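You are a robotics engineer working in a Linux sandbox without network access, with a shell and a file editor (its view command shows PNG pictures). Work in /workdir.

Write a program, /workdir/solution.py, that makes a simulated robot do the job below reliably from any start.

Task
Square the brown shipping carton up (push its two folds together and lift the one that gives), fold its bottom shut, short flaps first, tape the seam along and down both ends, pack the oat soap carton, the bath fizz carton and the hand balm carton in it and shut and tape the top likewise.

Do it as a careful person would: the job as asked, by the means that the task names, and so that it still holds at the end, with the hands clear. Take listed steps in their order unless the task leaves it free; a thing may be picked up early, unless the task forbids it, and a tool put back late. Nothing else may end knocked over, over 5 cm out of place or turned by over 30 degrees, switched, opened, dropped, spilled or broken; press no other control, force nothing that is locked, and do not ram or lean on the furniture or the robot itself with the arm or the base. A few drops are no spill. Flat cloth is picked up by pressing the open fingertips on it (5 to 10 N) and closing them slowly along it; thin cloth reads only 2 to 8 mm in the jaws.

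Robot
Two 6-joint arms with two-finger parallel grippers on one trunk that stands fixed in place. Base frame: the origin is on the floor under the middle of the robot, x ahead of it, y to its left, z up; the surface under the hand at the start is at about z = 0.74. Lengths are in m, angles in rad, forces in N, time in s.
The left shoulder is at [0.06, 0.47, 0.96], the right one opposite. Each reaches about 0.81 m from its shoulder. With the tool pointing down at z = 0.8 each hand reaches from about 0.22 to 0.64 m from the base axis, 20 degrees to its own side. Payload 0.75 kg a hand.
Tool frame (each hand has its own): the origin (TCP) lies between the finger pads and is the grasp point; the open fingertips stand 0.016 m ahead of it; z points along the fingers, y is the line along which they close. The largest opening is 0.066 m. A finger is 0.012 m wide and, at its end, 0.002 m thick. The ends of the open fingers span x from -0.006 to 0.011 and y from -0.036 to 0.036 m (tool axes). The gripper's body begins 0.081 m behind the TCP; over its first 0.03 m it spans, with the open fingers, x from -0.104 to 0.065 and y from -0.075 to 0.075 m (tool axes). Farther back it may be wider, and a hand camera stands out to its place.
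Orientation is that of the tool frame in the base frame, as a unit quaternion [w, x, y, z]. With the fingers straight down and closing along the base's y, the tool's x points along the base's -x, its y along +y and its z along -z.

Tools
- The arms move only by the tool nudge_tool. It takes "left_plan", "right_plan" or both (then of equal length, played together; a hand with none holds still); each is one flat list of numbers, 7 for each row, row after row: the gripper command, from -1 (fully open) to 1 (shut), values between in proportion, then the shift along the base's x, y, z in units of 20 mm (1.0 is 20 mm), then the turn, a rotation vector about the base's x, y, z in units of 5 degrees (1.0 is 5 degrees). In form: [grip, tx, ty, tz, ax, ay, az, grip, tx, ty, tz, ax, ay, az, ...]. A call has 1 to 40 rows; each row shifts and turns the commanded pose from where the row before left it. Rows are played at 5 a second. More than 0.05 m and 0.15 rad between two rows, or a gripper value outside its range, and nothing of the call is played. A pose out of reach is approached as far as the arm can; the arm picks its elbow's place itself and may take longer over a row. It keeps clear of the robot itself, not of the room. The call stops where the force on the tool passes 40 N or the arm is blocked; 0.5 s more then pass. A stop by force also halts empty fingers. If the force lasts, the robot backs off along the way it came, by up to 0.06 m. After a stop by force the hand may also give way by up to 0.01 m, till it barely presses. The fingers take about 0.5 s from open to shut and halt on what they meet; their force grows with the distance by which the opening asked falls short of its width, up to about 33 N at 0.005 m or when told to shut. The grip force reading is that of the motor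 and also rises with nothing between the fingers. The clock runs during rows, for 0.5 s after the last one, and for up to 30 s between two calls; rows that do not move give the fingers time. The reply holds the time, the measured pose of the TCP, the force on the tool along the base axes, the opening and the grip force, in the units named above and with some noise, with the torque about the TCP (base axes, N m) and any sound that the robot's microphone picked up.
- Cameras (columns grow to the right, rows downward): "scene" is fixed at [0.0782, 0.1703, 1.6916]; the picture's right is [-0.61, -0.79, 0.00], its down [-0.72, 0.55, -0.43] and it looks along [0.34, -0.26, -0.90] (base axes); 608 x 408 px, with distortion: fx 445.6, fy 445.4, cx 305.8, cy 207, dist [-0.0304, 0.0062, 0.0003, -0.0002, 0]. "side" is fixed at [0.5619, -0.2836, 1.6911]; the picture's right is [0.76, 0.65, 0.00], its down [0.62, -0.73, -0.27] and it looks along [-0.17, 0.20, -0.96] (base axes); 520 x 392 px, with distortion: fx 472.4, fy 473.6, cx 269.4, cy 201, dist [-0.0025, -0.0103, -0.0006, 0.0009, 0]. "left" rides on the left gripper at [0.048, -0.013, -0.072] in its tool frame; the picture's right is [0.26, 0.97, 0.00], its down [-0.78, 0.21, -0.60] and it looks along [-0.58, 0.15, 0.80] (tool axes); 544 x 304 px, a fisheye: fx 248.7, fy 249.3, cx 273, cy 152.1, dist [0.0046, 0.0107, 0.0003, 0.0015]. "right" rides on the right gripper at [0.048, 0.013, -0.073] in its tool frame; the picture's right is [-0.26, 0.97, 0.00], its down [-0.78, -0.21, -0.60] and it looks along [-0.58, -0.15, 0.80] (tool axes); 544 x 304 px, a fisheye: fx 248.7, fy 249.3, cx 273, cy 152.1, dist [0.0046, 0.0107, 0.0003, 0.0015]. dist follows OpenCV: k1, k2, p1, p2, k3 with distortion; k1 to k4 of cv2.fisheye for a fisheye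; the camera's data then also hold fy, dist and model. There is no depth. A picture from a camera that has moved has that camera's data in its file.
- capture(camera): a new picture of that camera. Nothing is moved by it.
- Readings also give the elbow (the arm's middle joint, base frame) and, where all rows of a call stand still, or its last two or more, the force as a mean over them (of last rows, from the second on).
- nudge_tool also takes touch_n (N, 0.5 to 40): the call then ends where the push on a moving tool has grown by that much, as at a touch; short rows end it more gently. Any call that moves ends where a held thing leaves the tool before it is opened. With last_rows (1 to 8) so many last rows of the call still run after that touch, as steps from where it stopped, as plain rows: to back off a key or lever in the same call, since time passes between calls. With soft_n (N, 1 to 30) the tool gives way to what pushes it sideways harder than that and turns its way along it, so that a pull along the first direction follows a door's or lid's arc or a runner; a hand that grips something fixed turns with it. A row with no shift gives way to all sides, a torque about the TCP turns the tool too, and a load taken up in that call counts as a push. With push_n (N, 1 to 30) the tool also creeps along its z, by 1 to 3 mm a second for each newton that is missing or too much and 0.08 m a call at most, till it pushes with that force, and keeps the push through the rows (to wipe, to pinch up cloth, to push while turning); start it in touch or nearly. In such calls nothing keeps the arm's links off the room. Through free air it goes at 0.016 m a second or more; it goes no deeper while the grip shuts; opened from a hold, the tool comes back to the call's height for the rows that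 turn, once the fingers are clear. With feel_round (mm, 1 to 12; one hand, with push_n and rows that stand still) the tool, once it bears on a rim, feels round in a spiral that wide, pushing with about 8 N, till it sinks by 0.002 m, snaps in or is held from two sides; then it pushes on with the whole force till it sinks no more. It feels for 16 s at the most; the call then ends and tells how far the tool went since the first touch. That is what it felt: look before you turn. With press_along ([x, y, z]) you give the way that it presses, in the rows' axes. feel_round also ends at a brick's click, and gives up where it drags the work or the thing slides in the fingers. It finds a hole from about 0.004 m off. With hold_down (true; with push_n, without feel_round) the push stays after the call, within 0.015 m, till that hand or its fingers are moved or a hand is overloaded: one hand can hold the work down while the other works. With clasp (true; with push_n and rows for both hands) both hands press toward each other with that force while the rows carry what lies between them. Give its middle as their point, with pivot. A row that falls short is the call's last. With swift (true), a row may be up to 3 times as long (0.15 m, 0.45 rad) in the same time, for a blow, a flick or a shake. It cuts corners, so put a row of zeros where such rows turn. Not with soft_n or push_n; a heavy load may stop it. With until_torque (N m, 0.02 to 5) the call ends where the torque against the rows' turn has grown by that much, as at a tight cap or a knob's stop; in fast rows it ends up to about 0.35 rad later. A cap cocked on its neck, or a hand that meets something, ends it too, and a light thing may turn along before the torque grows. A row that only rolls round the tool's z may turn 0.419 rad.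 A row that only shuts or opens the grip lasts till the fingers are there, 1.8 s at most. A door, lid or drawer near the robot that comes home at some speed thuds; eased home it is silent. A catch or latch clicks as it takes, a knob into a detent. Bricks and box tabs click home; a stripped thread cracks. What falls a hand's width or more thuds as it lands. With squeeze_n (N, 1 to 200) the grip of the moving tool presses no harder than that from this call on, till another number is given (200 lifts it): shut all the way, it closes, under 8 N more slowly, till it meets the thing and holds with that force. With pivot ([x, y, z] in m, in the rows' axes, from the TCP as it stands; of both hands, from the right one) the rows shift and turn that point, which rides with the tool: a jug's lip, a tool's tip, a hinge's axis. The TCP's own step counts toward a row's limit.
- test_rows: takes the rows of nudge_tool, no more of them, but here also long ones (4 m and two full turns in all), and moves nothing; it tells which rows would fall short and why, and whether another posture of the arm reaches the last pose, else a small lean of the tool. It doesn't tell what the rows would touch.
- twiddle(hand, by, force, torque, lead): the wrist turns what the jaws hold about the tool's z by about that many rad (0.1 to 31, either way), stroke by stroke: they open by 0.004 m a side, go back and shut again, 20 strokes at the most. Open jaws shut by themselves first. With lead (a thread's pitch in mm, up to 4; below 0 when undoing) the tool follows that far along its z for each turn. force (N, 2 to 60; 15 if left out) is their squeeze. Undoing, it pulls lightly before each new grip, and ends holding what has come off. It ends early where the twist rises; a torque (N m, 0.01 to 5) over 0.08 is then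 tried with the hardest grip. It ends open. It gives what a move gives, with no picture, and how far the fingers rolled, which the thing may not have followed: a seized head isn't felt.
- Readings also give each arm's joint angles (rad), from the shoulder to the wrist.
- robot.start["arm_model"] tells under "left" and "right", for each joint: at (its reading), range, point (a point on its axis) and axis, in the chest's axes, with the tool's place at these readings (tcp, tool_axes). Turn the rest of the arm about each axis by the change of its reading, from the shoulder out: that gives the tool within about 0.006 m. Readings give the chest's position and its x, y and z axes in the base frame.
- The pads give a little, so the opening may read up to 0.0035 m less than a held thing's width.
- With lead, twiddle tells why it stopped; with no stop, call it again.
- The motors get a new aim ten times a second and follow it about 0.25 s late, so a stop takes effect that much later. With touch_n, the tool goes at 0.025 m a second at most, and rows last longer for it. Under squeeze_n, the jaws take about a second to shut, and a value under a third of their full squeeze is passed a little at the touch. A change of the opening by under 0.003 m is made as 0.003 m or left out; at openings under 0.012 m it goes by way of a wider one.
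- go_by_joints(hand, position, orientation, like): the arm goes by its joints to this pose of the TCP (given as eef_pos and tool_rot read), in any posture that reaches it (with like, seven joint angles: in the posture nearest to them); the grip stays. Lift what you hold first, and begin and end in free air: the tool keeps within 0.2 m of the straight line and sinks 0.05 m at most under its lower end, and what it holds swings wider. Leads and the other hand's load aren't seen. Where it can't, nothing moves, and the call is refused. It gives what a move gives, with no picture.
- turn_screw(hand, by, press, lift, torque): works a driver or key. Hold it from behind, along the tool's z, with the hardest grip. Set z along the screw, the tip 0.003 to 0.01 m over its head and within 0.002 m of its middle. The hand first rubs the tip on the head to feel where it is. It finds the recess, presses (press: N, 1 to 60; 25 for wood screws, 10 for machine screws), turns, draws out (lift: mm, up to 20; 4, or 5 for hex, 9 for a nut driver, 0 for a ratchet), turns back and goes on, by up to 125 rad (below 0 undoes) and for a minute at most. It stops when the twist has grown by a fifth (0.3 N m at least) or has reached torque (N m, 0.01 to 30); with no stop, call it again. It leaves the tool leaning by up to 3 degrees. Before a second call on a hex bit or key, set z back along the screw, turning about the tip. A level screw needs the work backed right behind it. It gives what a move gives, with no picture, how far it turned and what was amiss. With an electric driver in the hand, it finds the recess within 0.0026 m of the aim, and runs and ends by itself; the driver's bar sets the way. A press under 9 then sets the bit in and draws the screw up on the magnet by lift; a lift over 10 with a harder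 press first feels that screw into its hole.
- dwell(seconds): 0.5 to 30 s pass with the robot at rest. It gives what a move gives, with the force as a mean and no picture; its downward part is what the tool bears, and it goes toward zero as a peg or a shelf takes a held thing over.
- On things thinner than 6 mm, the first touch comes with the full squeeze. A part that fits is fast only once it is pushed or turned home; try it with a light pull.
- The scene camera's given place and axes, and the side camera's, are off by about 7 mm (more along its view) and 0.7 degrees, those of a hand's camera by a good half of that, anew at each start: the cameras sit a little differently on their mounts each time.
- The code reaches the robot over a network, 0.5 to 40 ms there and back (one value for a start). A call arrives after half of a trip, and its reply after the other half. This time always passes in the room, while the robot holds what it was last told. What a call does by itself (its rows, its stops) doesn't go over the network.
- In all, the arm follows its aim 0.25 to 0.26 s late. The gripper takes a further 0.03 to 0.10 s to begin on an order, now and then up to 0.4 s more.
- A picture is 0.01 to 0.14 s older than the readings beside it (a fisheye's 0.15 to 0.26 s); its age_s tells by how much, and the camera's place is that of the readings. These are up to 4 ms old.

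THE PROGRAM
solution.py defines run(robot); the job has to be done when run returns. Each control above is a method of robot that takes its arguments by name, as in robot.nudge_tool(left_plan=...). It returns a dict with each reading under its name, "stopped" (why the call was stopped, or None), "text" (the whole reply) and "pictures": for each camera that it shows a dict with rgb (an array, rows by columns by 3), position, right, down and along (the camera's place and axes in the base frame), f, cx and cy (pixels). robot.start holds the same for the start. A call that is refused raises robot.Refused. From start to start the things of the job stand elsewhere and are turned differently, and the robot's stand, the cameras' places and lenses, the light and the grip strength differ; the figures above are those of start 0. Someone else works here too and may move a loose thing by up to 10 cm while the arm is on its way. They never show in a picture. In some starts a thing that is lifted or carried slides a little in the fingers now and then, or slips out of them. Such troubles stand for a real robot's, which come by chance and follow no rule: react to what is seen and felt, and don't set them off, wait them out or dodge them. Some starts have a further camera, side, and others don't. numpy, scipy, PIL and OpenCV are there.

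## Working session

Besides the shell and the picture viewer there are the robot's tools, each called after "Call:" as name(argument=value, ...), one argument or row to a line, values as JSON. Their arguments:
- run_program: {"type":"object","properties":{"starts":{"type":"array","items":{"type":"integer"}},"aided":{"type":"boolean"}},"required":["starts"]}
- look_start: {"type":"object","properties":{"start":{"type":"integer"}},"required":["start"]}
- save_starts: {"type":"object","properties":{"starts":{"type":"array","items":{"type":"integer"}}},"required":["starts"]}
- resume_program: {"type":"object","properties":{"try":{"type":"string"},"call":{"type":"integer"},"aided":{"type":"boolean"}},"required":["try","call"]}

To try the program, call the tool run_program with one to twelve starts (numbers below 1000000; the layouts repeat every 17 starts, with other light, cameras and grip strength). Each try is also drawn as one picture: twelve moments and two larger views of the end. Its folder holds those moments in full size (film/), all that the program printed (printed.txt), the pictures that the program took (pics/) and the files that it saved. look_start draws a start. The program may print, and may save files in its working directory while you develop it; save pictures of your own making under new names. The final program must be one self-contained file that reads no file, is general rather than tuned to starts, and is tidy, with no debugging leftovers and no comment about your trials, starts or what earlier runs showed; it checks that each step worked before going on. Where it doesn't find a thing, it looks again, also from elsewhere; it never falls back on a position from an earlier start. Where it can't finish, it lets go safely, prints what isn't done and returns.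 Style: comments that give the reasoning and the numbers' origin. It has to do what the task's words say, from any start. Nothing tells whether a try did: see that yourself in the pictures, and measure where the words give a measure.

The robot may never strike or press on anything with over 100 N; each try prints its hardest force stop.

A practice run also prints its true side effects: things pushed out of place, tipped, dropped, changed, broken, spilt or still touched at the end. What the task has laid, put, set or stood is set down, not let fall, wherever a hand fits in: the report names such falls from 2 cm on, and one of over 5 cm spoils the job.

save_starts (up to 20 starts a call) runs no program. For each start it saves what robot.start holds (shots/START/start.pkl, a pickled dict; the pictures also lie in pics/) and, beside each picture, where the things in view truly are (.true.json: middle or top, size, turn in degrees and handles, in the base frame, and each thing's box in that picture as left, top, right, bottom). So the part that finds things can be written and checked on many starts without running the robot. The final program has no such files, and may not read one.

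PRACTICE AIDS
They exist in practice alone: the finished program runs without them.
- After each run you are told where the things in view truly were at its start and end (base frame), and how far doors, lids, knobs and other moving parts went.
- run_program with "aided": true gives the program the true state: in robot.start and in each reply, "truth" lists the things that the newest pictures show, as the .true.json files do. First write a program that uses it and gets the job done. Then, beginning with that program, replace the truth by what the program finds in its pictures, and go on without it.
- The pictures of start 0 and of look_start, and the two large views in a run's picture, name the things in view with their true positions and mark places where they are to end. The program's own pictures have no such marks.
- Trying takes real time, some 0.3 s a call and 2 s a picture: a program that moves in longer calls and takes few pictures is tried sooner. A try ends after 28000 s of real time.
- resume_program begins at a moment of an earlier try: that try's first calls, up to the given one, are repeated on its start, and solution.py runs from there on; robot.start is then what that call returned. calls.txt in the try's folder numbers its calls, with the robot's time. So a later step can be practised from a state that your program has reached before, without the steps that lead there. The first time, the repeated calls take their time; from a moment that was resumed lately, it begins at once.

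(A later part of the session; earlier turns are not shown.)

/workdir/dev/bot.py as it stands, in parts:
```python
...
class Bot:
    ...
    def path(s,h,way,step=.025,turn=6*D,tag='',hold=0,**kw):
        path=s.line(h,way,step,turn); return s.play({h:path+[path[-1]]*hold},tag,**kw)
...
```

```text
truly, at the end (base frame, m): brown shipping carton middle [0.423, -0.082, 0.792], turned -36.0 degrees; oat soap carton middle [0.373, -0.109, 0.762], turned -126.0 degrees; brown shipping carton inside top [0.378, -0.143, 0.748], turned -36.0 degrees; bath fizz carton middle [0.412, -0.15, 0.766], turned -125.0 degrees; hand balm carton middle [0.381, -0.138, 0.799], turned -125.0 degrees; brown shipping carton back top flap middle [0.359, -0.178, 0.843], turned to 90.3 degrees (shut 90.0, open 0.0); brown shipping carton back wall middle [0.336, -0.209, 0.792], turned to 92.1 degrees (shut 90.0, open 0.0); brown shipping carton right top flap middle [0.438, -0.19, 0.839], turned to 90.3 degrees (shut 90.0, open 0.0); brown shipping carton right wall middle [0.47, -0.211, 0.792], turned to 87.9 degrees (shut 90.0, open 0.0); red tape gun middle [0.502, -0.619, 0.769], turned 5.0 degrees; brown shipping carton left top flap middle [0.321, -0.1, 0.839], turned to 90.6 degrees (shut 90.0, open 0.0); brown shipping carton front top flap middle [0.4, -0.112, 0.843], turned to 90.3 degrees (shut 90.0, open 0.0); brown shipping carton back bottom flap middle [0.359, -0.178, 0.742], turned to 90.0 degrees (shut 90.0, open 0.0)
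truly, parts that move: brown shipping carton back bottom flap turns from 90 (shut) to 0 (open) degrees: 0 at the start, -1.2 to 90.4 on the way, 90 at the end; brown shipping carton back wall turns from 90 (shut) to 0 (open) degrees: 178 at the start, 45 to 178 on the way, 92.1 at the end; brown shipping carton right bottom flap turns from 90 (shut) to 0 (open) degrees: -0 at the start, -0 to 159.3 on the way, 89.7 at the end; brown shipping carton right wall turns from 90 (shut) to 0 (open) degrees: 2 at the start, 2 to 135 on the way, 87.9 at the end; brown shipping carton left top flap turns from 90 (shut) to 0 (open) degrees: 0 at the start, -0.7 to 158.4 on the way, 90.6 at the end; brown shipping carton front bottom flap turns from 90 (shut) to 0 (open) degrees: 0 at the start, -1.9 to 90.5 on the way, 90 at the end; brown shipping carton back top flap turns from 90 (shut) to 0 (open) degrees: 0 at the start, -0.8 to 90.4 on the way, 90.3 at the end; brown shipping carton left bottom flap turns from 90 (shut) to 0 (open) degrees: 0 at the start, 0 to 155.7 on the way, 89.7 at the end
Trouble while closing its top: the tape gun slipped out of the right hand
The carton is packed and taped shut.

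start 172: the program ran to its end; ended at 1847 s after 1179 calls; force stops 0; side effects: none; picture: runs/107_start172/film.png
truly, at the start (base frame, m): oat soap carton middle [0.34, 0.063, 0.764], turned -76.0 degrees; brown shipping carton inside top [0.267, -0.254, 0.818], turned -69.0 degrees; bath fizz carton middle [0.423, 0.068, 0.768], turned -76.0 degrees; hand balm carton middle [0.499, 0.093, 0.765], turned -76.0 degrees; brown shipping carton back wall middle [0.361, -0.378, 0.751], turned to 178.0 degrees (shut 90.0, open 0.0); brown shipping carton back top flap middle [0.444, -0.347, 0.751], turned to 0.0 degrees (shut 90.0, open 0.0); brown shipping carton back bottom flap middle [0.278, -0.41, 0.751], turned to 0.0 degrees (shut 90.0, open 0.0); red tape gun middle [0.328, -0.621, 0.769], turned 7.0 degrees; carton leaflet middle [0.664, -0.302, 0.873], turned -95.0 degrees; brown shipping carton front top flap middle [0.392, -0.207, 0.742], turned to 0.0 degrees (shut 90.0, open 0.0); brown shipping carton left wall middle [0.296, -0.205, 0.748], turned to 2.0 degrees (shut 90.0, open 0.0); brown shipping carton left top flap middle [0.376, -0.175, 0.748], turned to 0.0 degrees (shut 90.0, open 0.0); brown shipping carton front bottom flap middle [0.225, -0.269, 0.742], turned to 0.0 degrees (shut 90.0, open 0.0); brown shipping carton left bottom flap middle [0.217, -0.235, 0.748], turned to 0.0 degrees (shut 90.0, open 0.0)
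truly, at the end (base frame, m): brown shipping carton middle [0.426, -0.103, 0.792], turned -34.0 degrees; oat soap carton middle [0.378, -0.131, 0.762], turned -123.0 degrees; brown shipping carton inside top [0.382, -0.166, 0.748], turned -34.0 degrees; bath fizz carton middle [0.418, -0.174, 0.767], turned -123.0 degrees; hand balm carton middle [0.382, -0.161, 0.798], turned -123.0 degrees; red tape gun middle [0.339, -0.616, 0.769], turned 6.0 degrees; brown shipping carton back top flap middle [0.364, -0.201, 0.843], turned to 90.3 degrees (shut 90.0, open 0.0); brown shipping carton back wall middle [0.342, -0.232, 0.792], turned to 91.7 degrees (shut 90.0, open 0.0); brown shipping carton right top flap middle [0.444, -0.21, 0.839], turned to 90.5 degrees (shut 90.0, open 0.0); brown shipping carton right wall middle [0.476, -0.231, 0.792], turned to 88.3 degrees (shut 90.0, open 0.0); brown shipping carton left top flap middle [0.324, -0.125, 0.839], turned to 90.7 degrees (shut 90.0, open 0.0); brown shipping carton front top flap middle [0.404, -0.135, 0.843], turned to 90.3 degrees (shut 90.0, open 0.0); brown shipping carton back bottom flap middle [0.364, -0.201, 0.742], turned to 90.0 degrees (shut 90.0, open 0.0); brown shipping carton left wall middle [0.292, -0.104, 0.792], turned to 88.3 degrees (shut 90.0, open 0.0); brown shipping carton left bottom flap middle [0.324, -0.125, 0.745], turned to 89.7 degrees (shut 90.0, open 0.0)
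truly, parts that move: brown shipping carton back wall turns from 90 (shut) to 0 (open) degrees: 178 at the start, 45 to 178 on the way, 91.7 at the end; brown shipping carton back top flap turns from 90 (shut) to 0 (open) degrees: 0 at the start, -1.6 to 90.4 on the way, 90.3 at the end; brown shipping carton back bottom flap turns from 90 (shut) to 0 (open) degrees: 0 at the start, 0 to 90.4 on the way, 90 at the end; brown shipping carton front top flap turns from 90 (shut) to 0 (open) degrees: 0 at the start, -0.2 to 90.4 on the way, 90.3 at the end; brown shipping carton left wall turns from 90 (shut) to 0 (open) degrees: 2 at the start, 2 to 135 on the way, 88.3 at the end; brown shipping carton left top flap turns from 90 (shut) to 0 (open) degrees: 0 at the start, -0.4 to 154 on the way, 90.7 at the end; brown shipping carton front bottom flap turns from 90 (shut) to 0 (open) degrees: 0 at the start, 0 to 90.5 on the way, 90 at the end; brown shipping carton left bottom flap turns from 90 (shut) to 0 (open) degrees: 0 at the start, 0 to 155.8 on the way, 89.7 at the end
Trouble while packing the bath fizz carton: cannot find the carton
Trouble while closing its top: stopped in row 3 (left hand): the arm was blocked (hand on something outside); the commanded pose is now the measured one
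The carton is packed and taped shut.

start 173: the program ran to its end; ended at 1400 s after 922 calls; force stops 0; side effects: none; picture: runs/107_start173/film.png
truly, at the start (base frame, m): brown shipping carton middle [0.438, -0.175, 0.742], turned -111.0 degrees; oat soap carton middle [0.607, 0.169, 0.764], turned 93.0 degrees; brown shipping carton inside top [0.396, -0.159, 0.818], turned -111.0 degrees; bath fizz carton middle [0.524, 0.18, 0.768], turned 93.0 degrees; hand balm carton middle [0.444, 0.17, 0.765], turned 93.0 degrees; brown shipping carton front bottom flap middle [0.355, -0.142, 0.742], turned to 0.0 degrees (shut 90.0, open 0.0); brown shipping carton left bottom flap middle [0.372, -0.111, 0.748], turned to 0.0 degrees (shut 90.0, open 0.0); brown shipping carton left wall middle [0.451, -0.142, 0.748], turned to 2.0 degrees (shut 90.0, open 0.0); brown shipping carton back bottom flap middle [0.3, -0.282, 0.751], turned to 0.0 degrees (shut 90.0, open 0.0); brown shipping carton back wall middle [0.383, -0.314, 0.751], turned to 178.0 degrees (shut 90.0, open 0.0); brown shipping carton left top flap middle [0.53, -0.173, 0.748], turned to 0.0 degrees (shut 90.0, open 0.0); brown shipping carton front top flap middle [0.52, -0.208, 0.742], turned to 0.0 degrees (shut 90.0, open 0.0); brown shipping carton back top flap middle [0.466, -0.347, 0.751], turned to 0.0 degrees (shut 90.0, open 0.0); carton leaflet middle [0.715, -0.208, 0.873], turned -79.0 degrees; green work board middle [0.526, 0.175, 0.744], turned 93.0 degrees
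truly, at the end (base frame, m): brown shipping carton middle [0.434, -0.081, 0.792], turned -34.0 degrees; oat soap carton middle [0.382, -0.107, 0.762], turned -125.0 degrees; brown shipping carton inside top [0.391, -0.144, 0.748], turned -34.0 degrees; bath fizz carton middle [0.425, -0.146, 0.766], turned -125.0 degrees; hand balm carton middle [0.389, -0.136, 0.798], turned -125.0 degrees; brown shipping carton back top flap middle [0.368, -0.176, 0.843], turned to 90.5 degrees (shut 90.0, open 0.0); brown shipping carton back wall middle [0.347, -0.207, 0.792], turned to 89.9 degrees (shut 90.0, open 0.0); brown shipping carton left top flap middle [0.329, -0.103, 0.837], turned to 93.7 degrees (shut 90.0, open 0.0); brown shipping carton front top flap middle [0.412, -0.112, 0.843], turned to 90.6 degrees (shut 90.0, open 0.0); brown shipping carton back bottom flap middle [0.368, -0.176, 0.742], turned to 90.0 degrees (shut 90.0, open 0.0); red tape gun middle [0.592, -0.601, 0.769], turned 8.0 degrees; brown shipping carton left wall middle [0.298, -0.081, 0.792], turned to 90.1 degrees (shut 90.0, open 0.0)
truly, parts that move: brown shipping carton front bottom flap turns from 90 (shut) to 0 (open) degrees: 0 at the start, 0 to 90.8 on the way, 90 at the end; brown shipping carton left bottom flap turns from 90 (shut) to 0 (open) degrees: 0 at the start, 0 to 158.9 on the way, 89.7 at the end; brown shipping carton left wall turns from 90 (shut) to 0 (open) degrees: 2 at the start, 2 to 135 on the way, 90.1 at the end; brown shipping carton back bottom flap turns from 90 (shut) to 0 (open) degrees: 0 at the start, 0 to 90.7 on the way, 90 at the end; brown shipping carton back wall turns from 90 (shut) to 0 (open) degrees: 178 at the start, 45 to 178 on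 the way, 89.9 at the end; brown shipping carton left top flap turns from 90 (shut) to 0 (open) degrees: 0 at the start, -0.6 to 155.9 on the way, 93.7 at the end; brown shipping carton front top flap turns from 90 (shut) to 0 (open) degrees: 0 at the start, -3.1 to 90.6 on the way, 90.6 at the end; brown shipping carton back top flap turns from 90 (shut) to 0 (open) degrees: 0 at the start, -0.9 to 90.6 on the way, 90.5 at the end
Trouble while packing the oat soap carton: the oat soap carton was not where it had been seen
The carton is packed and taped shut.

start 174: the program ran to its end; ended at 1610 s after 1055 calls; force stops 5, the hardest at 57 N; side effects: none; picture: runs/107_start174/film.png
truly, at the start (base frame, m): oat soap carton middle [0.487, 0.091, 0.764], turned 71.0 degrees; brown shipping carton inside top [0.448, -0.212, 0.818], turned -84.0 degrees; bath fizz carton middle [0.414, 0.132, 0.768], turned 71.0 degrees; hand balm carton middle [0.337, 0.153, 0.765], turned 71.0 degrees; green work board middle [0.414, 0.127, 0.744], turned 71.0 degrees; brown shipping carton back bottom flap middle [0.418, -0.365, 0.751], turned to 0.0 degrees (shut 90.0, open 0.0); brown shipping carton front bottom flap middle [0.404, -0.216, 0.742], turned to 0.0 degrees (shut 90.0, open 0.0); brown shipping carton left bottom flap middle [0.404, -0.181, 0.748], turned to 0.0 degrees (shut 90.0, open 0.0); brown shipping carton right bottom flap middle [0.425, -0.4, 0.744], turned to -0.0 degrees (shut 90.0, open 0.0); brown shipping carton back wall middle [0.507, -0.357, 0.751], turned to 178.0 degrees (shut 90.0, open 0.0); brown shipping carton left wall middle [0.489, -0.172, 0.748], turned to 2.0 degrees (shut 90.0, open 0.0); brown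 shipping carton right wall middle [0.51, -0.392, 0.744], turned to 2.0 degrees (shut 90.0, open 0.0); brown shipping carton back top flap middle [0.595, -0.348, 0.751], turned to 0.0 degrees (shut 90.0, open 0.0); brown shipping carton front top flap middle [0.581, -0.199, 0.742], turned to 0.0 degrees (shut 90.0, open 0.0); brown shipping carton left top flap middle [0.573, -0.164, 0.748], turned to 0.0 degrees (shut 90.0, open 0.0); brown shipping carton right top flap middle [0.594, -0.383, 0.744], turned to -0.0 degrees (shut 90.0, open 0.0)
truly, at the end (base frame, m): brown shipping carton middle [0.444, -0.083, 0.792], turned -38.0 degrees; oat soap carton middle [0.388, -0.107, 0.762], turned -128.0 degrees; brown shipping carton inside top [0.398, -0.144, 0.748], turned -38.0 degrees; bath fizz carton middle [0.431, -0.148, 0.766], turned 52.0 degrees; hand balm carton middle [0.395, -0.137, 0.799], turned -127.0 degrees; red tape gun middle [0.35, -0.525, 0.769], turned -160.0 degrees; brown shipping carton back top flap middle [0.374, -0.175, 0.843], turned to 90.7 degrees (shut 90.0, open 0.0); brown shipping carton back wall middle [0.351, -0.205, 0.792], turned to 90.2 degrees (shut 90.0, open 0.0); brown shipping carton right top flap middle [0.456, -0.189, 0.835], turned to 96.5 degrees (shut 90.0, open 0.0); brown shipping carton right wall middle [0.486, -0.212, 0.792], turned to 89.8 degrees (shut 90.0, open 0.0); brown shipping carton front top flap middle [0.421, -0.113, 0.843], turned to 90.7 degrees (shut 90.0, open 0.0); brown shipping carton left top flap middle [0.339, -0.099, 0.835], turned to 96.7 degrees (shut 90.0, open 0.0); brown shipping carton back bottom flap middle [0.374, -0.175, 0.742], turned to 90.0 degrees (shut 90.0, open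 0.0); brown shipping carton right bottom flap middle [0.456, -0.189, 0.745], turned to 89.7 degrees (shut 90.0, open 0.0)
truly, parts that move: brown shipping carton back bottom flap turns from 90 (shut) to 0 (open) degrees: 0 at the start, 0 to 90.9 on the way, 90 at the end; brown shipping carton front bottom flap turns from 90 (shut) to 0 (open) degrees: 0 at the start, 0 to 90.9 on the way, 90 at the end; brown shipping carton left bottom flap turns from 90 (shut) to 0 (open) degrees: 0 at the start, 0 to 156.8 on the way, 89.7 at the end; brown shipping carton right bottom flap turns from 90 (shut) to 0 (open) degrees: -0 at the start, -0 to 163.1 on the way, 89.7 at the end; brown shipping carton back wall turns from 90 (shut) to 0 (open) degrees: 178 at the start, 45 to 178 on the way, 90.2 at the end; brown shipping carton left wall turns from 90 (shut) to 0 (open) degrees: 2 at the start, 2 to 135 on the way, 89.8 at the end; brown shipping carton right wall turns from 90 (shut) to 0 (open) degrees: 2 at the start, 2 to 135 on the way, 89.8 at the end; brown shipping carton back top flap turns from 90 (shut) to 0 (open) degrees: 0 at the start, 0 to 90.9 on the way, 90.7 at the end
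Trouble while closing its bottom: the carton was not where it had been seen
While taping: the right hand does not bear on what it should
Trouble while closing its top: the tape gun slipped out of the right hand
Trouble while getting the fallen tape gun back: the tape gun slipped out of the right hand
Trouble while getting the fallen tape gun back: stopped in row 6 (right hand): the force on the tool passed its limit at 45 N (the readings are from after the stop); the commanded pose is now the measured one
Trouble while getting the fallen tape gun back: stopped in row 5 (right hand): the force on the tool passed its limit at 57 N (the readings are from after the stop); the commanded pose is now the measured one
Trouble while getting the fallen tape gun back: stopped in row 7 (right hand): the force on the tool passed its limit at 51 N (the readings are from after the stop); the commanded pose is now the measured one
Trouble while getting the fallen tape gun back: stopped in row 7 (right hand): the force on the tool passed its limit at 42 N (the readings are from after the stop); the commanded pose is now the measured one
Trouble while getting the fallen tape gun back: stopped in row 5 (right hand): the force on the tool passed its limit at 45 N (the readings are from after the stop); the commanded pose is now the measured one
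Not done: getting the fallen tape gun back; closing its top; putting the tape gun back

start 175: the program ran to its end; ended at 1706 s after 1089 calls; force stops 0; side effects: none; picture: runs/107_start175/film.png
truly, at the start (base frame, m): oat soap carton middle [0.558, 0.116, 0.764], turned 107.0 degrees; brown shipping carton inside top [0.454, -0.197, 0.818], turned -85.0 degrees; bath fizz carton middle [0.475, 0.106, 0.768], turned 107.0 degrees; hand balm carton middle [0.4, 0.078, 0.765], turned 107.0 degrees; brown shipping carton left bottom flap middle [0.411, -0.166, 0.748], turned to 0.0 degrees (shut 90.0, open 0.0); brown shipping carton front bottom flap middle [0.41, -0.201, 0.742], turned to 0.0 degrees (shut 90.0, open 0.0); brown shipping carton back bottom flap middle [0.423, -0.35, 0.751], turned to 0.0 degrees (shut 90.0, open 0.0); brown shipping carton left wall middle [0.496, -0.158, 0.748], turned to 2.0 degrees (shut 90.0, open 0.0); brown shipping carton right bottom flap middle [0.43, -0.385, 0.744], turned to -0.0 degrees (shut 90.0, open 0.0); brown shipping carton back wall middle [0.511, -0.343, 0.751], turned to 178.0 degrees (shut 90.0, open 0.0); green work board middle [0.478, 0.102, 0.744], turned 107.0 degrees; brown shipping carton right wall middle [0.514, -0.378, 0.744], turned to 2.0 degrees (shut 90.0, open 0.0); brown shipping carton left top flap middle [0.58, -0.151, 0.748], turned to 0.0 degrees (shut 90.0, open 0.0); brown shipping carton front top flap middle [0.587, -0.186, 0.742], turned to 0.0 degrees (shut 90.0, open 0.0); brown shipping carton back top flap middle [0.6, -0.335, 0.751], turned to 0.0 degrees (shut 90.0, open 0.0); brown shipping carton right top flap middle [0.599, -0.371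, 0.744], turned to -0.0 degrees (shut 90.0, open 0.0)
truly, at the end (base frame, m): brown shipping carton middle [0.435, -0.067, 0.792], turned -37.0 degrees; oat soap carton middle [0.381, -0.089, 0.763], turned -124.0 degrees; brown shipping carton inside top [0.39, -0.129, 0.748], turned -37.0 degrees; bath fizz carton middle [0.422, -0.135, 0.766], turned 55.0 degrees; hand balm carton middle [0.388, -0.124, 0.799], turned -125.0 degrees; brown shipping carton back top flap middle [0.371, -0.164, 0.843], turned to 90.2 degrees (shut 90.0, open 0.0); brown shipping carton back wall middle [0.349, -0.194, 0.792], turned to 92.4 degrees (shut 90.0, open 0.0); brown shipping carton right top flap middle [0.45, -0.176, 0.839], turned to 90.2 degrees (shut 90.0, open 0.0); brown shipping carton right wall middle [0.482, -0.198, 0.792], turned to 87.6 degrees (shut 90.0, open 0.0); brown shipping carton left top flap middle [0.334, -0.086, 0.839], turned to 90.5 degrees (shut 90.0, open 0.0); brown shipping carton front top flap middle [0.413, -0.098, 0.843], turned to 90.3 degrees (shut 90.0, open 0.0); brown shipping carton back bottom flap middle [0.371, -0.164, 0.742], turned to 90.0 degrees (shut 90.0, open 0.0)
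truly, parts that move: brown shipping carton left bottom flap turns from 90 (shut) to 0 (open) degrees: 0 at the start, 0 to 157.8 on the way, 89.7 at the end; brown shipping carton front bottom flap turns from 90 (shut) to 0 (open) degrees: 0 at the start, 0 to 90.4 on the way, 90 at the end; brown shipping carton back bottom flap turns from 90 (shut) to 0 (open) degrees: 0 at the start, 0 to 90.4 on the way, 90 at the end; brown shipping carton left wall turns from 90 (shut) to 0 (open) degrees: 2 at the start, 2 to 135 on the way, 87.6 at the end; brown shipping carton right bottom flap turns from 90 (shut) to 0 (open) degrees: -0 at the start, -0 to 159.9 on the way, 89.7 at the end; brown shipping carton back wall turns from 90 (shut) to 0 (open) degrees: 178 at the start, 45 to 178 on the way, 92.4 at the end; brown shipping carton right wall turns from 90 (shut) to 0 (open) degrees: 2 at the start, 2 to 135 on the way, 87.6 at the end; brown shipping carton left top flap turns from 90 (shut) to 0 (open) degrees: 0 at the start, -0.8 to 157.1 on the way, 90.5 at the end
Trouble while turning it over: cannot find the carton
The tape does not cover the seam and both ends.
The carton is packed and taped shut.

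start 176: the program ran to its end; ended at 1270 s after 825 calls; force stops 0; side effects: none; picture: runs/107_start176/film.png
truly, at the start (base frame, m): brown shipping carton middle [0.362, -0.246, 0.742], turned -79.0 degrees; oat soap carton middle [0.33, 0.123, 0.764], turned -120.0 degrees; brown shipping carton inside top [0.318, -0.254, 0.818], turned -79.0 degrees; bath fizz carton middle [0.393, 0.069, 0.768], turned -120.0 degrees; hand balm carton middle [0.465, 0.033, 0.765], turned -120.0 degrees; green work board middle [0.394, 0.074, 0.744], turned -120.0 degrees; brown shipping carton back top flap middle [0.478, -0.375, 0.751], turned to 0.0 degrees (shut 90.0, open 0.0); brown shipping carton back wall middle [0.391, -0.393, 0.751], turned to 178.0 degrees (shut 90.0, open 0.0); brown shipping carton front top flap middle [0.449, -0.228, 0.742], turned to 0.0 degrees (shut 90.0, open 0.0); carton leaflet middle [0.665, -0.308, 0.873], turned -90.0 degrees; brown shipping carton left top flap middle [0.438, -0.195, 0.748], turned to 0.0 degrees (shut 90.0, open 0.0); brown shipping carton left wall middle [0.355, -0.211, 0.748], turned to 2.0 degrees (shut 90.0, open 0.0); brown shipping carton back bottom flap middle [0.304, -0.41, 0.751], turned to 0.0 degrees (shut 90.0, open 0.0); brown shipping carton left bottom flap middle [0.272, -0.228, 0.748], turned to 0.0 degrees (shut 90.0, open 0.0); brown shipping carton front bottom flap middle [0.275, -0.263, 0.742], turned to 0.0 degrees (shut 90.0, open 0.0); red tape gun middle [0.513, -0.655, 0.769], turned 2.0 degrees
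truly, at the end (base frame, m): brown shipping carton middle [0.441, -0.082, 0.792], turned -38.0 degrees; oat soap carton middle [0.387, -0.102, 0.763], turned -127.0 degrees; brown shipping carton inside top [0.394, -0.142, 0.748], turned -38.0 degrees; bath fizz carton middle [0.425, -0.145, 0.766], turned 51.0 degrees; hand balm carton middle [0.391, -0.136, 0.799], turned 53.0 degrees; brown shipping carton back top flap middle [0.375, -0.177, 0.843], turned to 90.2 degrees (shut 90.0, open 0.0); brown shipping carton back wall middle [0.351, -0.207, 0.792], turned to 92.5 degrees (shut 90.0, open 0.0); brown shipping carton right top flap middle [0.453, -0.191, 0.839], turned to 90.2 degrees (shut 90.0, open 0.0); brown shipping carton right wall middle [0.484, -0.214, 0.792], turned to 87.5 degrees (shut 90.0, open 0.0); brown shipping carton left top flap middle [0.339, -0.098, 0.839], turned to 90.4 degrees (shut 90.0, open 0.0); brown shipping carton front top flap middle [0.418, -0.112, 0.843], turned to 90.3 degrees (shut 90.0, open 0.0); brown shipping carton back bottom flap middle [0.375, -0.177, 0.742], turned to 90.0 degrees (shut 90.0, open 0.0); red tape gun middle [0.523, -0.654, 0.769], turned 2.0 degrees; carton leaflet middle [0.665, -0.308, 0.873], turned -90.0 degrees
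truly, parts that move: brown shipping carton back top flap turns from 90 (shut) to 0 (open) degrees: 0 at the start, -1.6 to 90.4 on the way, 90.2 at the end; brown shipping carton back wall turns from 90 (shut) to 0 (open) degrees: 178 at the start, 45 to 178 on the way, 92.5 at the end; brown shipping carton front top flap turns from 90 (shut) to 0 (open) degrees: 0 at the start, -0.4 to 90.3 on the way, 90.3 at the end; brown shipping carton left top flap turns from 90 (shut) to 0 (open) degrees: 0 at the start, -0.8 to 157.1 on the way, 90.4 at the end; brown shipping carton left wall turns from 90 (shut) to 0 (open) degrees: 2 at the start, 2 to 135 on the way, 87.5 at the end; brown shipping carton back bottom flap turns from 90 (shut) to 0 (open) degrees: 0 at the start, 0 to 90.4 on the way, 90 at the end; brown shipping carton left bottom flap turns from 90 (shut) to 0 (open) degrees: 0 at the start, 0 to 157.2 on the way, 89.7 at the end; brown shipping carton front bottom flap turns from 90 (shut) to 0 (open) degrees: 0 at the start, 0 to 90.4 on the way, 90 at the end
The carton is packed and taped shut.

start 177: the program ran to its end; ended at 1330 s after 873 calls; force stops 0; side effects: none; picture: runs/107_start177/film.png
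truly, at the start (base frame, m): brown shipping carton middle [0.453, -0.164, 0.742], turned -102.0 degrees; oat soap carton middle [0.479, 0.094, 0.764], turned 75.0 degrees; brown shipping carton inside top [0.409, -0.155, 0.818], turned -102.0 degrees; bath fizz carton middle [0.404, 0.13, 0.768], turned 75.0 degrees; hand balm carton middle [0.325, 0.146, 0.765], turned 75.0 degrees; brown shipping carton front bottom flap middle [0.366, -0.145, 0.742], turned to 0.0 degrees (shut 90.0, open 0.0); brown shipping carton left bottom flap middle [0.377, -0.112, 0.748], turned to 0.0 degrees (shut 90.0, open 0.0); brown shipping carton back bottom flap middle [0.335, -0.292, 0.751], turned to 0.0 degrees (shut 90.0, open 0.0); green work board middle [0.404, 0.125, 0.744], turned 75.0 degrees; brown shipping carton left wall middle [0.46, -0.13, 0.748], turned to 2.0 degrees (shut 90.0, open 0.0); brown shipping carton right bottom flap middle [0.331, -0.327, 0.744], turned to -0.0 degrees (shut 90.0, open 0.0); brown shipping carton back wall middle [0.422, -0.31, 0.751], turned to 178.0 degrees (shut 90.0, open 0.0); brown shipping carton left top flap middle [0.543, -0.147, 0.748], turned to 0.0 degrees (shut 90.0, open 0.0); brown shipping carton front top flap middle [0.54, -0.183, 0.742], turned to 0.0 degrees (shut 90.0, open 0.0); brown shipping carton back top flap middle [0.508, -0.329, 0.751], turned to 0.0 degrees (shut 90.0, open 0.0); carton leaflet middle [0.69, -0.206, 0.873], turned -92.0 degrees
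truly, at the end (base frame, m): brown shipping carton middle [0.434, -0.071, 0.792], turned -38.0 degrees; oat soap carton middle [0.382, -0.095, 0.762], turned 51.0 degrees; brown shipping carton inside top [0.387, -0.132, 0.748], turned -38.0 degrees; bath fizz carton middle [0.422, -0.138, 0.766], turned -127.0 degrees; hand balm carton middle [0.386, -0.128, 0.799], turned -126.0 degrees; brown shipping carton back top flap middle [0.368, -0.166, 0.843], turned to 90.3 degrees (shut 90.0, open 0.0); brown shipping carton back wall middle [0.344, -0.196, 0.792], turned to 92.2 degrees (shut 90.0, open 0.0); red tape gun middle [0.469, -0.609, 0.769], turned 11.0 degrees; brown shipping carton front top flap middle [0.41, -0.101, 0.843], turned to 90.4 degrees (shut 90.0, open 0.0); brown shipping carton left top flap middle [0.331, -0.088, 0.838], turned to 91.7 degrees (shut 90.0, open 0.0); brown shipping carton back bottom flap middle [0.368, -0.166, 0.742], turned to 90.0 degrees (shut 90.0, open 0.0)
truly, parts that move: brown shipping carton front bottom flap turns from 90 (shut) to 0 (open) degrees: 0 at the start, 0 to 90.5 on the way, 90 at the end; brown shipping carton left bottom flap turns from 90 (shut) to 0 (open) degrees: 0 at the start, 0 to 157.2 on the way, 89.7 at the end; brown shipping carton back bottom flap turns from 90 (shut) to 0 (open) degrees: 0 at the start, 0 to 90.4 on the way, 90 at the end; brown shipping carton left wall turns from 90 (shut) to 0 (open) degrees: 2 at the start, 2 to 135 on the way, 87.8 at the end; brown shipping carton right bottom flap turns from 90 (shut) to 0 (open) degrees: -0 at the start, -0 to 159.7 on the way, 89.7 at the end; brown shipping carton back wall turns from 90 (shut) to 0 (open) degrees: 178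 at the start, 45 to 178 on the way, 92.2 at the end; brown shipping carton left top flap turns from 90 (shut) to 0 (open) degrees: 0 at the start, -0.6 to 157.9 on the way, 91.7 at the end; brown shipping carton front top flap turns from 90 (shut) to 0 (open) degrees: 0 at the start, 0 to 90.4 on the way, 90.4 at the end
Trouble while packing the hand balm carton: the hand balm carton slipped out of the left hand
The carton is packed and taped shut.
```

```bash
cd /workdir; md5sum solution.py; cat src/67_rescue.py; grep -n "" runs/107_start174/calls.txt | tail -3 | cut -c1-200; ls runs/107_start174 runs/107_start174/pics | tail -12
```

```text
262fce58ce32b67716a2671b2ec5f94e  solution.py
# ======================================================================================
# Getting the tape gun back after a fall
# ======================================================================================

def graspable(cell):
    return cell.gun.R[2, 2] > 0.5 and cell.judge(at_the_gun(cell, cell.gun), cell.gun)[0] > 0.05


def gun_astray(cell):
    """Whether the gun has come down where it cannot be gripped for work, or toward the carton's place."""
    return cell.home is not None and not (
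        graspable(cell) and cell.gun.world(GUN_POINTS)[:, 1].max() < cell.home.world(GUN_POINTS)[:, 1].max() + 0.06)


def tip_over(cell):
    """The gun stands on edge. It topples once the roll's top has gone 35 mm: onto its plate, if
    the hand can get to the other side, or else onto its back."""
    site = on_table(*cell.gun(*ROLL)[:2], cell.gun.yaw)
    stages = (0.05, 0.17), (0.05, 0.093), (-0.035, 0.093), (-0.025, 0.17)
    ways = [Way(cell.right, [Aim(vec(0, side * v, z), slanted(-90 * side, 30)) for v, z in stages],
                (*SWIVELS, -45, 45, -70, 70, -90, 90), EITHER_WAY, ("tape gun",)) for side in (1, -1)]
    way = max(ways, key=lambda way: min(0.2, cell.judge(way, site)[0]))
    Stance(cell, site, way).move({cell.right: way.aims[1:]}, step=0.006)
    spot_gun(cell)


def dragging_gun(cell):
    """A way for the fingertips, pressed on the gun's middle, to draw it toward open table; None
    if that gains less than 5 cm. The more the hand slants, the farther out it reaches."""
    right, points, others = cell.right, cell.gun.world(GUN_POINTS), cell.blocks("tape gun", "table")
    top = vec(*cell.gun(*GUN_MIDDLE)[:2], TABLE + 0.053)
    # There it can be gripped by either end, whichever way it points.
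    wanted = vec(right.shoulder[0] + 0.41, cell.home(*GUN_MIDDLE)[1], top[2]) - top + cell.random.normal(size=3) * (0.015, 0.015, 0)
    heading = np.arctan2(*(top - right.shoulder)[1::-1]) / DEG
    room, choices = min(0.03, clearance(points, others) - 0.002), []
    for scatter in np.linspace(0, 0.1, 60):
        step = wanted + scatter * cell.random.normal(size=3) * (1, 1, 0)
        gain = length(wanted) - length(wanted - step)
        if gain > 0.05 and all(clearance(points + part * step, others) > room for part in np.linspace(0.2, 1, 5)):
            for slant in 0, 14, 28, 40:
                touch = Aim(top, slanted(heading, slant), 0.03)
                press = touch.but(push=-9 * Z)
                aims = [touch.shifted(0.06 * Z), touch.shifted(0.015 * Z), touch, press,
                        press.shifted(step), touch.shifted(step), touch.shifted(step + 0.06 * Z)]
                way = Way(right, aims, (0, -20, 20), EITHER_WAY, ("tape gun",))
                ease = cell.judge(way, BASE, 0.6, 0)[0]
                choices += [(min(ease, 0.6) + gain - slant / 1000, way)] * bool(ease > 0)
    return max(choices, key=lambda choice: choice[0])[1] if choices else None


def drag_gun(cell, way):
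    right, stance = cell.right, Stance(cell, BASE, way)
    stance.move({right: way.aims[1]}, rest=2)
    cell.trim(right)
    stance.move({right: way.aims[2:4]}, step=0.005, rest=2)
    cell.bear(right, Z, tries=1)
    stance.move({right: way.aims[4:]}, step=0.008)
    cell.note_gun(Frame(cell.gun.p + way.aims[4].tip - way.aims[3].tip, cell.gun.R))
    spot_gun(cell)


def tail_grip(droop, spin):
    """The gun's frame in the tool's axes when it is pinched 37 mm from its tail. It hangs at a
    droop of 90 degrees, and lies on its back at 180."""
    R = Rz(spin * DEG) @ Ry(-droop * DEG) @ Rx(np.pi)
    return Frame(-R @ vec(-0.255, HANDLE[1], 0) - 0.013 * Z, R)


def laying_down(cell, spin):
    """The way, in the lying gun's frame, that stands the hanging gun on its nose and lowers its tail.
    The slanting hand holds it some 25 degrees off plumb, so that it folds the right way."""
    nose = vec(0.008, 0, -GUN_HEIGHT)

    def aim(tilt, up=0.0):
        gun = Frame(nose + up * Z, Ry(tilt * DEG)) @ Frame(-nose, np.eye(3))
        hand = gun @ tail_grip(1.6 * tilt, spin).inverse()
        return Aim(hand.p, hand.R)

    return Way(cell.right, [aim(64, 0.05), aim(64, 0.01), *(aim(tilt) for tilt in (56, 44, 30, 15, 0))],
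               touches=("tape gun",), load=(np.zeros(3), GUN_WEIGHT))


def lay_down(cell, way, site):
    right, stance = cell.right, Stance(cell, site, way)
    stance.move({right: way.aims[1:4]}, step=0.008, rest=0)
    right.load = NO_LOAD
    stance.move({right: [*way.aims[4:-1], way.aims[-1].shifted(0.01 * Z)]}, step=0.008, rest=2)
    leave_gun(cell, site)


def turn_over(cell):
    """The gun lies on its back, or points so that it cannot be gripped for work. Lift it by
    its tail until it hangs, and lay it down on its plate near where it belongs."""
    right, choices = cell.right, []
    for spin, slant in itertools.product(EITHER_WAY, (0, 20, -20, 35, -35)):
        hand, plumb = (cell.gun @ tail_grip(180 * (cell.gun.R[2, 2] < 0) + angle, spin).inverse() for angle in (slant, 0))
        pinch, near = Aim(hand.p, hand.R, 0.05), Aim(hand.p + drawing_in(right, hand.p), plumb.R)
        way = Way(right, [pinch.shifted(0.07 * Z), pinch, near.shifted(0.06 * Z), near.shifted(0.3 * Z)], touches=("tape gun",))
        choices.append((min(1, cell.judge(way, BASE)[0]) - abs(slant) / 100, way, spin))
    _, lifting, spin = max(choices, key=lambda choice: choice[0])
    laying, sites = laying_down(cell, spin), []
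    for scatter in np.linspace(0, 1, 200):
        x, y, yaw = scatter * cell.random.normal(size=3) * (0.06, 0.08, 30 * DEG)
        site = cell.home @ Frame(vec(x, y, 0), np.eye(3)) @ Frame(GUN_MIDDLE, Rz(yaw)) @ Frame(-GUN_MIDDLE, np.eye(3))
        room = clearance(site.world(GUN_POINTS), cell.blocks("tape gun", "table")) / 0.04
        sites.append((min(room, 0.8, cell.judge(laying, site)[0], cell.judge(at_the_gun(cell, site), site)[0]) - length(vec(x, y)), site))
    ease, site = max(sites, key=lambda choice: choice[0])
    if ease < -0.1:
        raise Trouble("there is no place to lay the tape gun down")
    stance = Stance(cell, BASE, lifting)
    stance.move({right: lifting.aims[1].shifted(0.03 * Z)}, rest=2)
    cell.trim(right)
    stance.move({right: lifting.aims[1]}, step=0.005, rest=2, touch_n=A_TOUCH)
    take_gun(cell, tail_grip(90, spin), partial(lay_down, cell, laying, site))
    stance.move({right: lifting.aims[2:]}, step=0.01, rest=5)
    cell.grip(right, 0, squeeze_n=200)
    right.load = laying.load
    lay_down(cell, laying, site)


def rescue_gun(cell):
    """One step toward having the gun on its plate, about where it belongs."""
    if abs(cell.gun.R[2, 2]) < 0.5:
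        return tip_over(cell)
    way = dragging_gun(cell)
    if way:
        drag_gun(cell, way)
    elif graspable(cell):
        tidy_gun(cell)
    else:
        turn_over(cell)
1053:1053 1608.0 s go_by_joints
1054:1054 1609.4 s go_by_joints
1055:1055 1610.4 s go_by_joints
966_right.json
966_right.png
969_right.json
969_right.png
978_right.json
978_right.png
982_right.json
982_right.png
993_left.json
993_left.png
998_right.json
998_right.png
```

View /workdir/runs/107_start174/film.png

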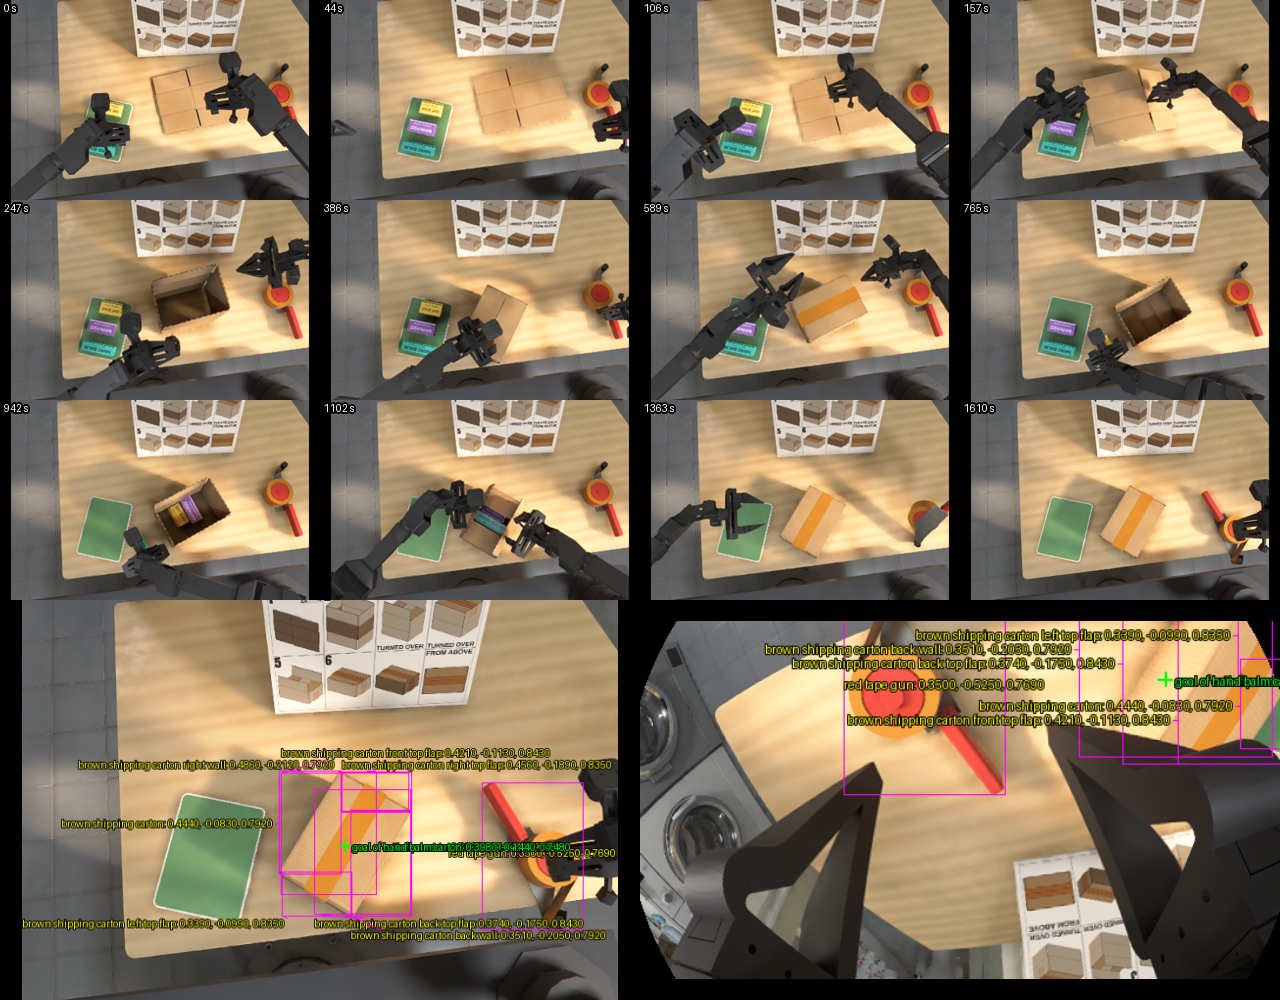

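```bash
cd /workdir; ls runs/107_start174; sed -n '925,1055p' runs/107_start174/calls.txt | awk '{printf "%s:%s%s ", $1, substr($4,1,2), (NF>4? "*"substr($0,index($0,$5),40):"")}'; echo; ls runs/107_start174/pics/*.png | sed 's/.*\///' | sort -n | tail -32 | tr '\n' ' '; cat mont.py; sed -n '/^def gun_blocks/,/^def find_leaflet/p' src/50_things.py | head -70; grep -n "^GUN\|^HANDLE\|^ROLL\|^ROLLER" src/50_things.py
```

```text
calls.txt
film
film.png
pics
printed.txt
solution.py
925:nu 926:nu 927:nu 928:nu 929:go 930:nu 931:ca 932:nu 933:go 934:nu 935:ca 936:go 937:nu 938:ca 939:go 940:go 941:nu 942:ca 943:go 944:nu 945:ca 946:go 947:go 948:nu 949:ca 950:nu 951:go 952:nu 953:nu 954:nu 955:go 956:nu 957:ca 958:nu 959:go 960:nu 961:ca 962:go 963:go 964:nu 965:ca 966:go 967:nu 968:ca 969:go 970:nu 971:ca 972:go 973:nu 974:ca 975:nu 976:go 977:nu 978:nu 979:nu 980:nu 981:nu 982:go 983:nu 984:ca 985:nu 986:go 987:nu 988:ca 989:go 990:nu 991:ca 992:go 993:nu 994:ca 995:go 996:nu 997:ca 998:go 999:nu 1000:ca 1001:nu 1002:go 1003:nu 1004:nu 1005:nu 1006:nu 1007:nu 1008:go 1009:nu 1010:ca 1011:nu 1012:go 1013:nu 1014:ca 1015:go 1016:nu 1017:ca 1018:go 1019:nu 1020:ca 1021:go 1022:nu 1023:ca 1024:go 1025:nu 1026:ca 1027:nu 1028:go 1029:nu 1030:nu 1031:nu 1032:nu 1033:nu 1034:go 1035:nu 1036:ca 1037:nu 1038:go 1039:nu 1040:ca 1041:go 1042:nu 1043:ca 1044:go 1045:nu 1046:ca 1047:go 1048:nu 1049:ca 1050:go 1051:nu 1052:ca 1053:go 1054:go 1055:go 
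978_right.png 982_right.png 993_left.png 998_right.png 1001_left.png 1005_right.png 1008_right.png 1012_right.png 1020_left.png 1024_right.png 1028_left.png 1031_right.png 1034_right.png 1037_right.png 1047_left.png 1052_right.png 1055_left.png 1058_right.png 1061_right.png 1064_right.png 1074_left.png 1078_right.png 1081_left.png 1084_right.png 1087_right.png 1090_right.png 1100_left.png 1104_right.png 1108_left.png 1111_right.png 1114_right.png 1117_right.png import sys,glob,pickle,cv2,numpy as np,os
# usage: mont.py run pattern [cols] [scale] ; run = number or 'last'
def rundir(r):
    if r=='last': return sorted(glob.glob('/workdir/runs/*'),key=lambda d:int(os.path.basename(d).split('_')[0]))[-1]
    return glob.glob(f'/workdir/runs/{int(r):03d}_*')[0]
if __name__=='__main__':
    d=rundir(sys.argv[1]); fs=[]
    for pat in sys.argv[2].split(','): fs+=sorted(glob.glob(f'{d}/{pat}.pkl'),key=os.path.getmtime)
    cols=int(sys.argv[3]) if len(sys.argv)>3 else 3; sc=float(sys.argv[4]) if len(sys.argv)>4 else 1
    crop=[int(x) for x in sys.argv[5].split(',')] if len(sys.argv)>5 else None
    ims=[]
    for f in fs:
        im=pickle.load(open(f,'rb'))['pic']['rgb'][...,::-1]
        if crop: im=im[crop[1]:crop[3],crop[0]:crop[2]]
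        im=cv2.resize(im,None,fx=sc,fy=sc,interpolation=cv2.INTER_CUBIC if sc>1 else cv2.INTER_AREA)
        cv2.putText(im,os.path.basename(f)[:-4],(4,16),0,.5,(0,255,255),1); ims.append(im)
    H=max(i.shape[0] for i in ims);W=max(i.shape[1] for i in ims)
    ims=[cv2.copyMakeBorder(i,0,H-i.shape[0],0,W-i.shape[1],0) for i in ims]
    while len(ims)%cols: ims.append(np.zeros_like(ims[0]))
    cv2.imwrite('/workdir/v/m.png',np.vstack([np.hstack(ims[i:i+cols]) for i in range(0,len(ims),cols)]))
def gun_blocks(frame):
    return [Block(ROLL - (0.052, 0.052, 0.028), ROLL + (0.052, 0.052, 0.029), frame),
            Block(vec(-0.175, -0.002, -0.028), vec(-0.05, 0.06, -0.022), frame),  # side plate
            Block(vec(-0.05, -0.012, -0.028), vec(0.012, 0.03, 0.027), frame),    # tape, roller and blade
            Block(HANDLE - HANDLE_SIZE / 2, HANDLE + HANDLE_SIZE / 2, frame)]


def fit_gun(views, guess, shape):
    """The share of the gun's edges that the views show near a guessed frame, and its frame.

    The round roll fits at any turn, and one edge of the handle can be taken for the other,
    8 degrees away. So the first fit is tried again at that turn to either side.
    """
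    def frame_at(*numbers):
        return Frame(guess(*ROLL) + numbers[:3], Rz(numbers[3])) @ Frame(-guess.R @ ROLL, guess.R)

    def fitted(numbers, spread, reaches):
        return fit(lambda *n: frame_at(*n).world(shape), numbers, (spread, spread, 0.003, 7 * spread), tones(views), reaches)

    first = fitted(np.zeros(4), 0.018, (16, 12, 8, 5))[0]
    numbers, found, _ = max((fitted(first + (0, 0, 0, turn * DEG), 0.008, (8, 5, 3, 2.5)) for turn in (0, -8, 8)),
                            key=lambda result: result[1])
    return found, frame_at(*numbers)


def find_gun(views, near, reach, rests=GUN_RESTS[:1]):
    """The frame of the gun as it lies, or None. The first guess comes from the red handle: from
    its front end, since its tail is often hidden."""
    results = []
    for patch in patches(painted(views, "red"), near, reach, TABLE + 0.045)[:3]:
        middle = patch.mean(0)
        _, extent, (along, *_) = np.linalg.svd(patch - middle, full_matrices=False)
        for ahead, (R, height, shape) in itertools.product((along, -along), rests) if extent[0] > 1.5 * extent[1] else ():
            x, y, _ = middle + (((patch - middle) @ ahead).max() - HANDLE_SIZE[0] / 2) * ahead
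            found, frame = fit_gun(views, on_table(x, y, np.arctan2(ahead[1], ahead[0]), height) @ Frame(-R @ HANDLE, R), shape)
            if found > 0.55 and patches(painted(views, "orange"), frame(*ROLL), 0.04, frame(*ROLL)[2] + 0.017):
                results.append((found, frame))
    return max(results, key=lambda result: result[0])[1] if results else None


def find_leaflet(points, random):
186:ROLLER, ROLL = 0.012, vec(-0.1048, 0.0593, 0)
187:HANDLE, HANDLE_SIZE = vec(-0.2283, 0.0308, 0), vec(0.127, 0.019, 0.0275)
188:GUN_HEIGHT, GUN_WEIGHT, GUN_MIDDLE = 0.028, 4.5, vec(-0.115, 0.045, 0)
189:ROLL_RIMS = np.vstack([ring(0.054, ROLL + 0.026 * Z), ring(0.054, ROLL - 0.024 * Z)])
190:GUN_SHAPE = np.vstack([ring(0.054, ROLL + 0.026 * Z), ring(0.0365, ROLL + 0.0275 * Z), cuboid(HANDLE_SIZE, HANDLE)])
194:GUN_RESTS = ((np.eye(3), GUN_HEIGHT, GUN_SHAPE),
```

```bash
cd /workdir; python3 - <<'EOF'
import glob,cv2,numpy as np,os
fs=sorted(glob.glob('runs/107_start174/pics/*right.png'),key=lambda f:int(os.path.basename(f).split('_')[0]))
fs=[f for f in fs if 925<=int(os.path.basename(f).split('_')[0])<=1035]
print([os.path.basename(f)[:-10] for f in fs])
fs=fs[-20:]
ims=[]
for f in fs:
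    im=cv2.resize(cv2.imread(f),None,fx=.6,fy=.6,interpolation=cv2.INTER_AREA); cv2.putText(im,os.path.basename(f)[:-10],(4,16),0,.5,(0,255,255),1); ims.append(im)
while len(ims)%4: ims.append(np.zeros_like(ims[0]))
cv2.imwrite('v/m.png',np.vstack([np.hstack(ims[i:i+4]) for i in range(0,len(ims),4)]))
EOF
sed -n '835,925p' runs/107_start174/calls.txt | awk '{printf "%s:%s@%d ", $1, substr($4,1,2),$2}'
```

```text
['933', '937', '957', '963', '966', '969', '978', '982', '998', '1005', '1008', '1012', '1024', '1031', '1034']
835:nu@1280 836:nu@1282 837:nu@1283 838:go@1286 839:nu@1287 840:ca@1287 841:nu@1288 842:go@1289 843:nu@1291 844:ca@1291 845:go@1293 846:nu@1294 847:ca@1294 848:go@1296 849:nu@1297 850:ca@1297 851:go@1303 852:nu@1304 853:ca@1304 854:go@1305 855:nu@1306 856:ca@1306 857:go@1309 858:nu@1310 859:ca@1310 860:go@1312 861:nu@1313 862:ca@1313 863:nu@1316 864:go@1318 865:nu@1320 866:nu@1322 867:nu@1323 868:nu@1330 869:nu@1331 870:go@1332 871:nu@1333 872:ca@1333 873:go@1335 874:go@1337 875:nu@1338 876:ca@1338 877:nu@1341 878:go@1343 879:go@1345 880:nu@1346 881:nu@1347 882:nu@1349 883:nu@1351 884:nu@1352 885:nu@1354 886:nu@1362 887:nu@1365 888:nu@1366 889:go@1368 890:nu@1369 891:ca@1369 892:nu@1370 893:go@1372 894:nu@1373 895:ca@1373 896:go@1375 897:nu@1376 898:ca@1376 899:go@1377 900:nu@1379 901:ca@1379 902:go@1384 903:nu@1385 904:ca@1385 905:go@1387 906:nu@1388 907:ca@1388 908:nu@1392 909:go@1393 910:go@1394 911:nu@1402 912:nu@1404 913:nu@1405 914:go@1406 915:nu@1407 916:ca@1407 917:go@1409 918:go@1411 919:nu@1412 920:ca@1412 921:nu@1415 922:go@1416 923:go@1418 924:nu@1419 925:nu@1420 
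```

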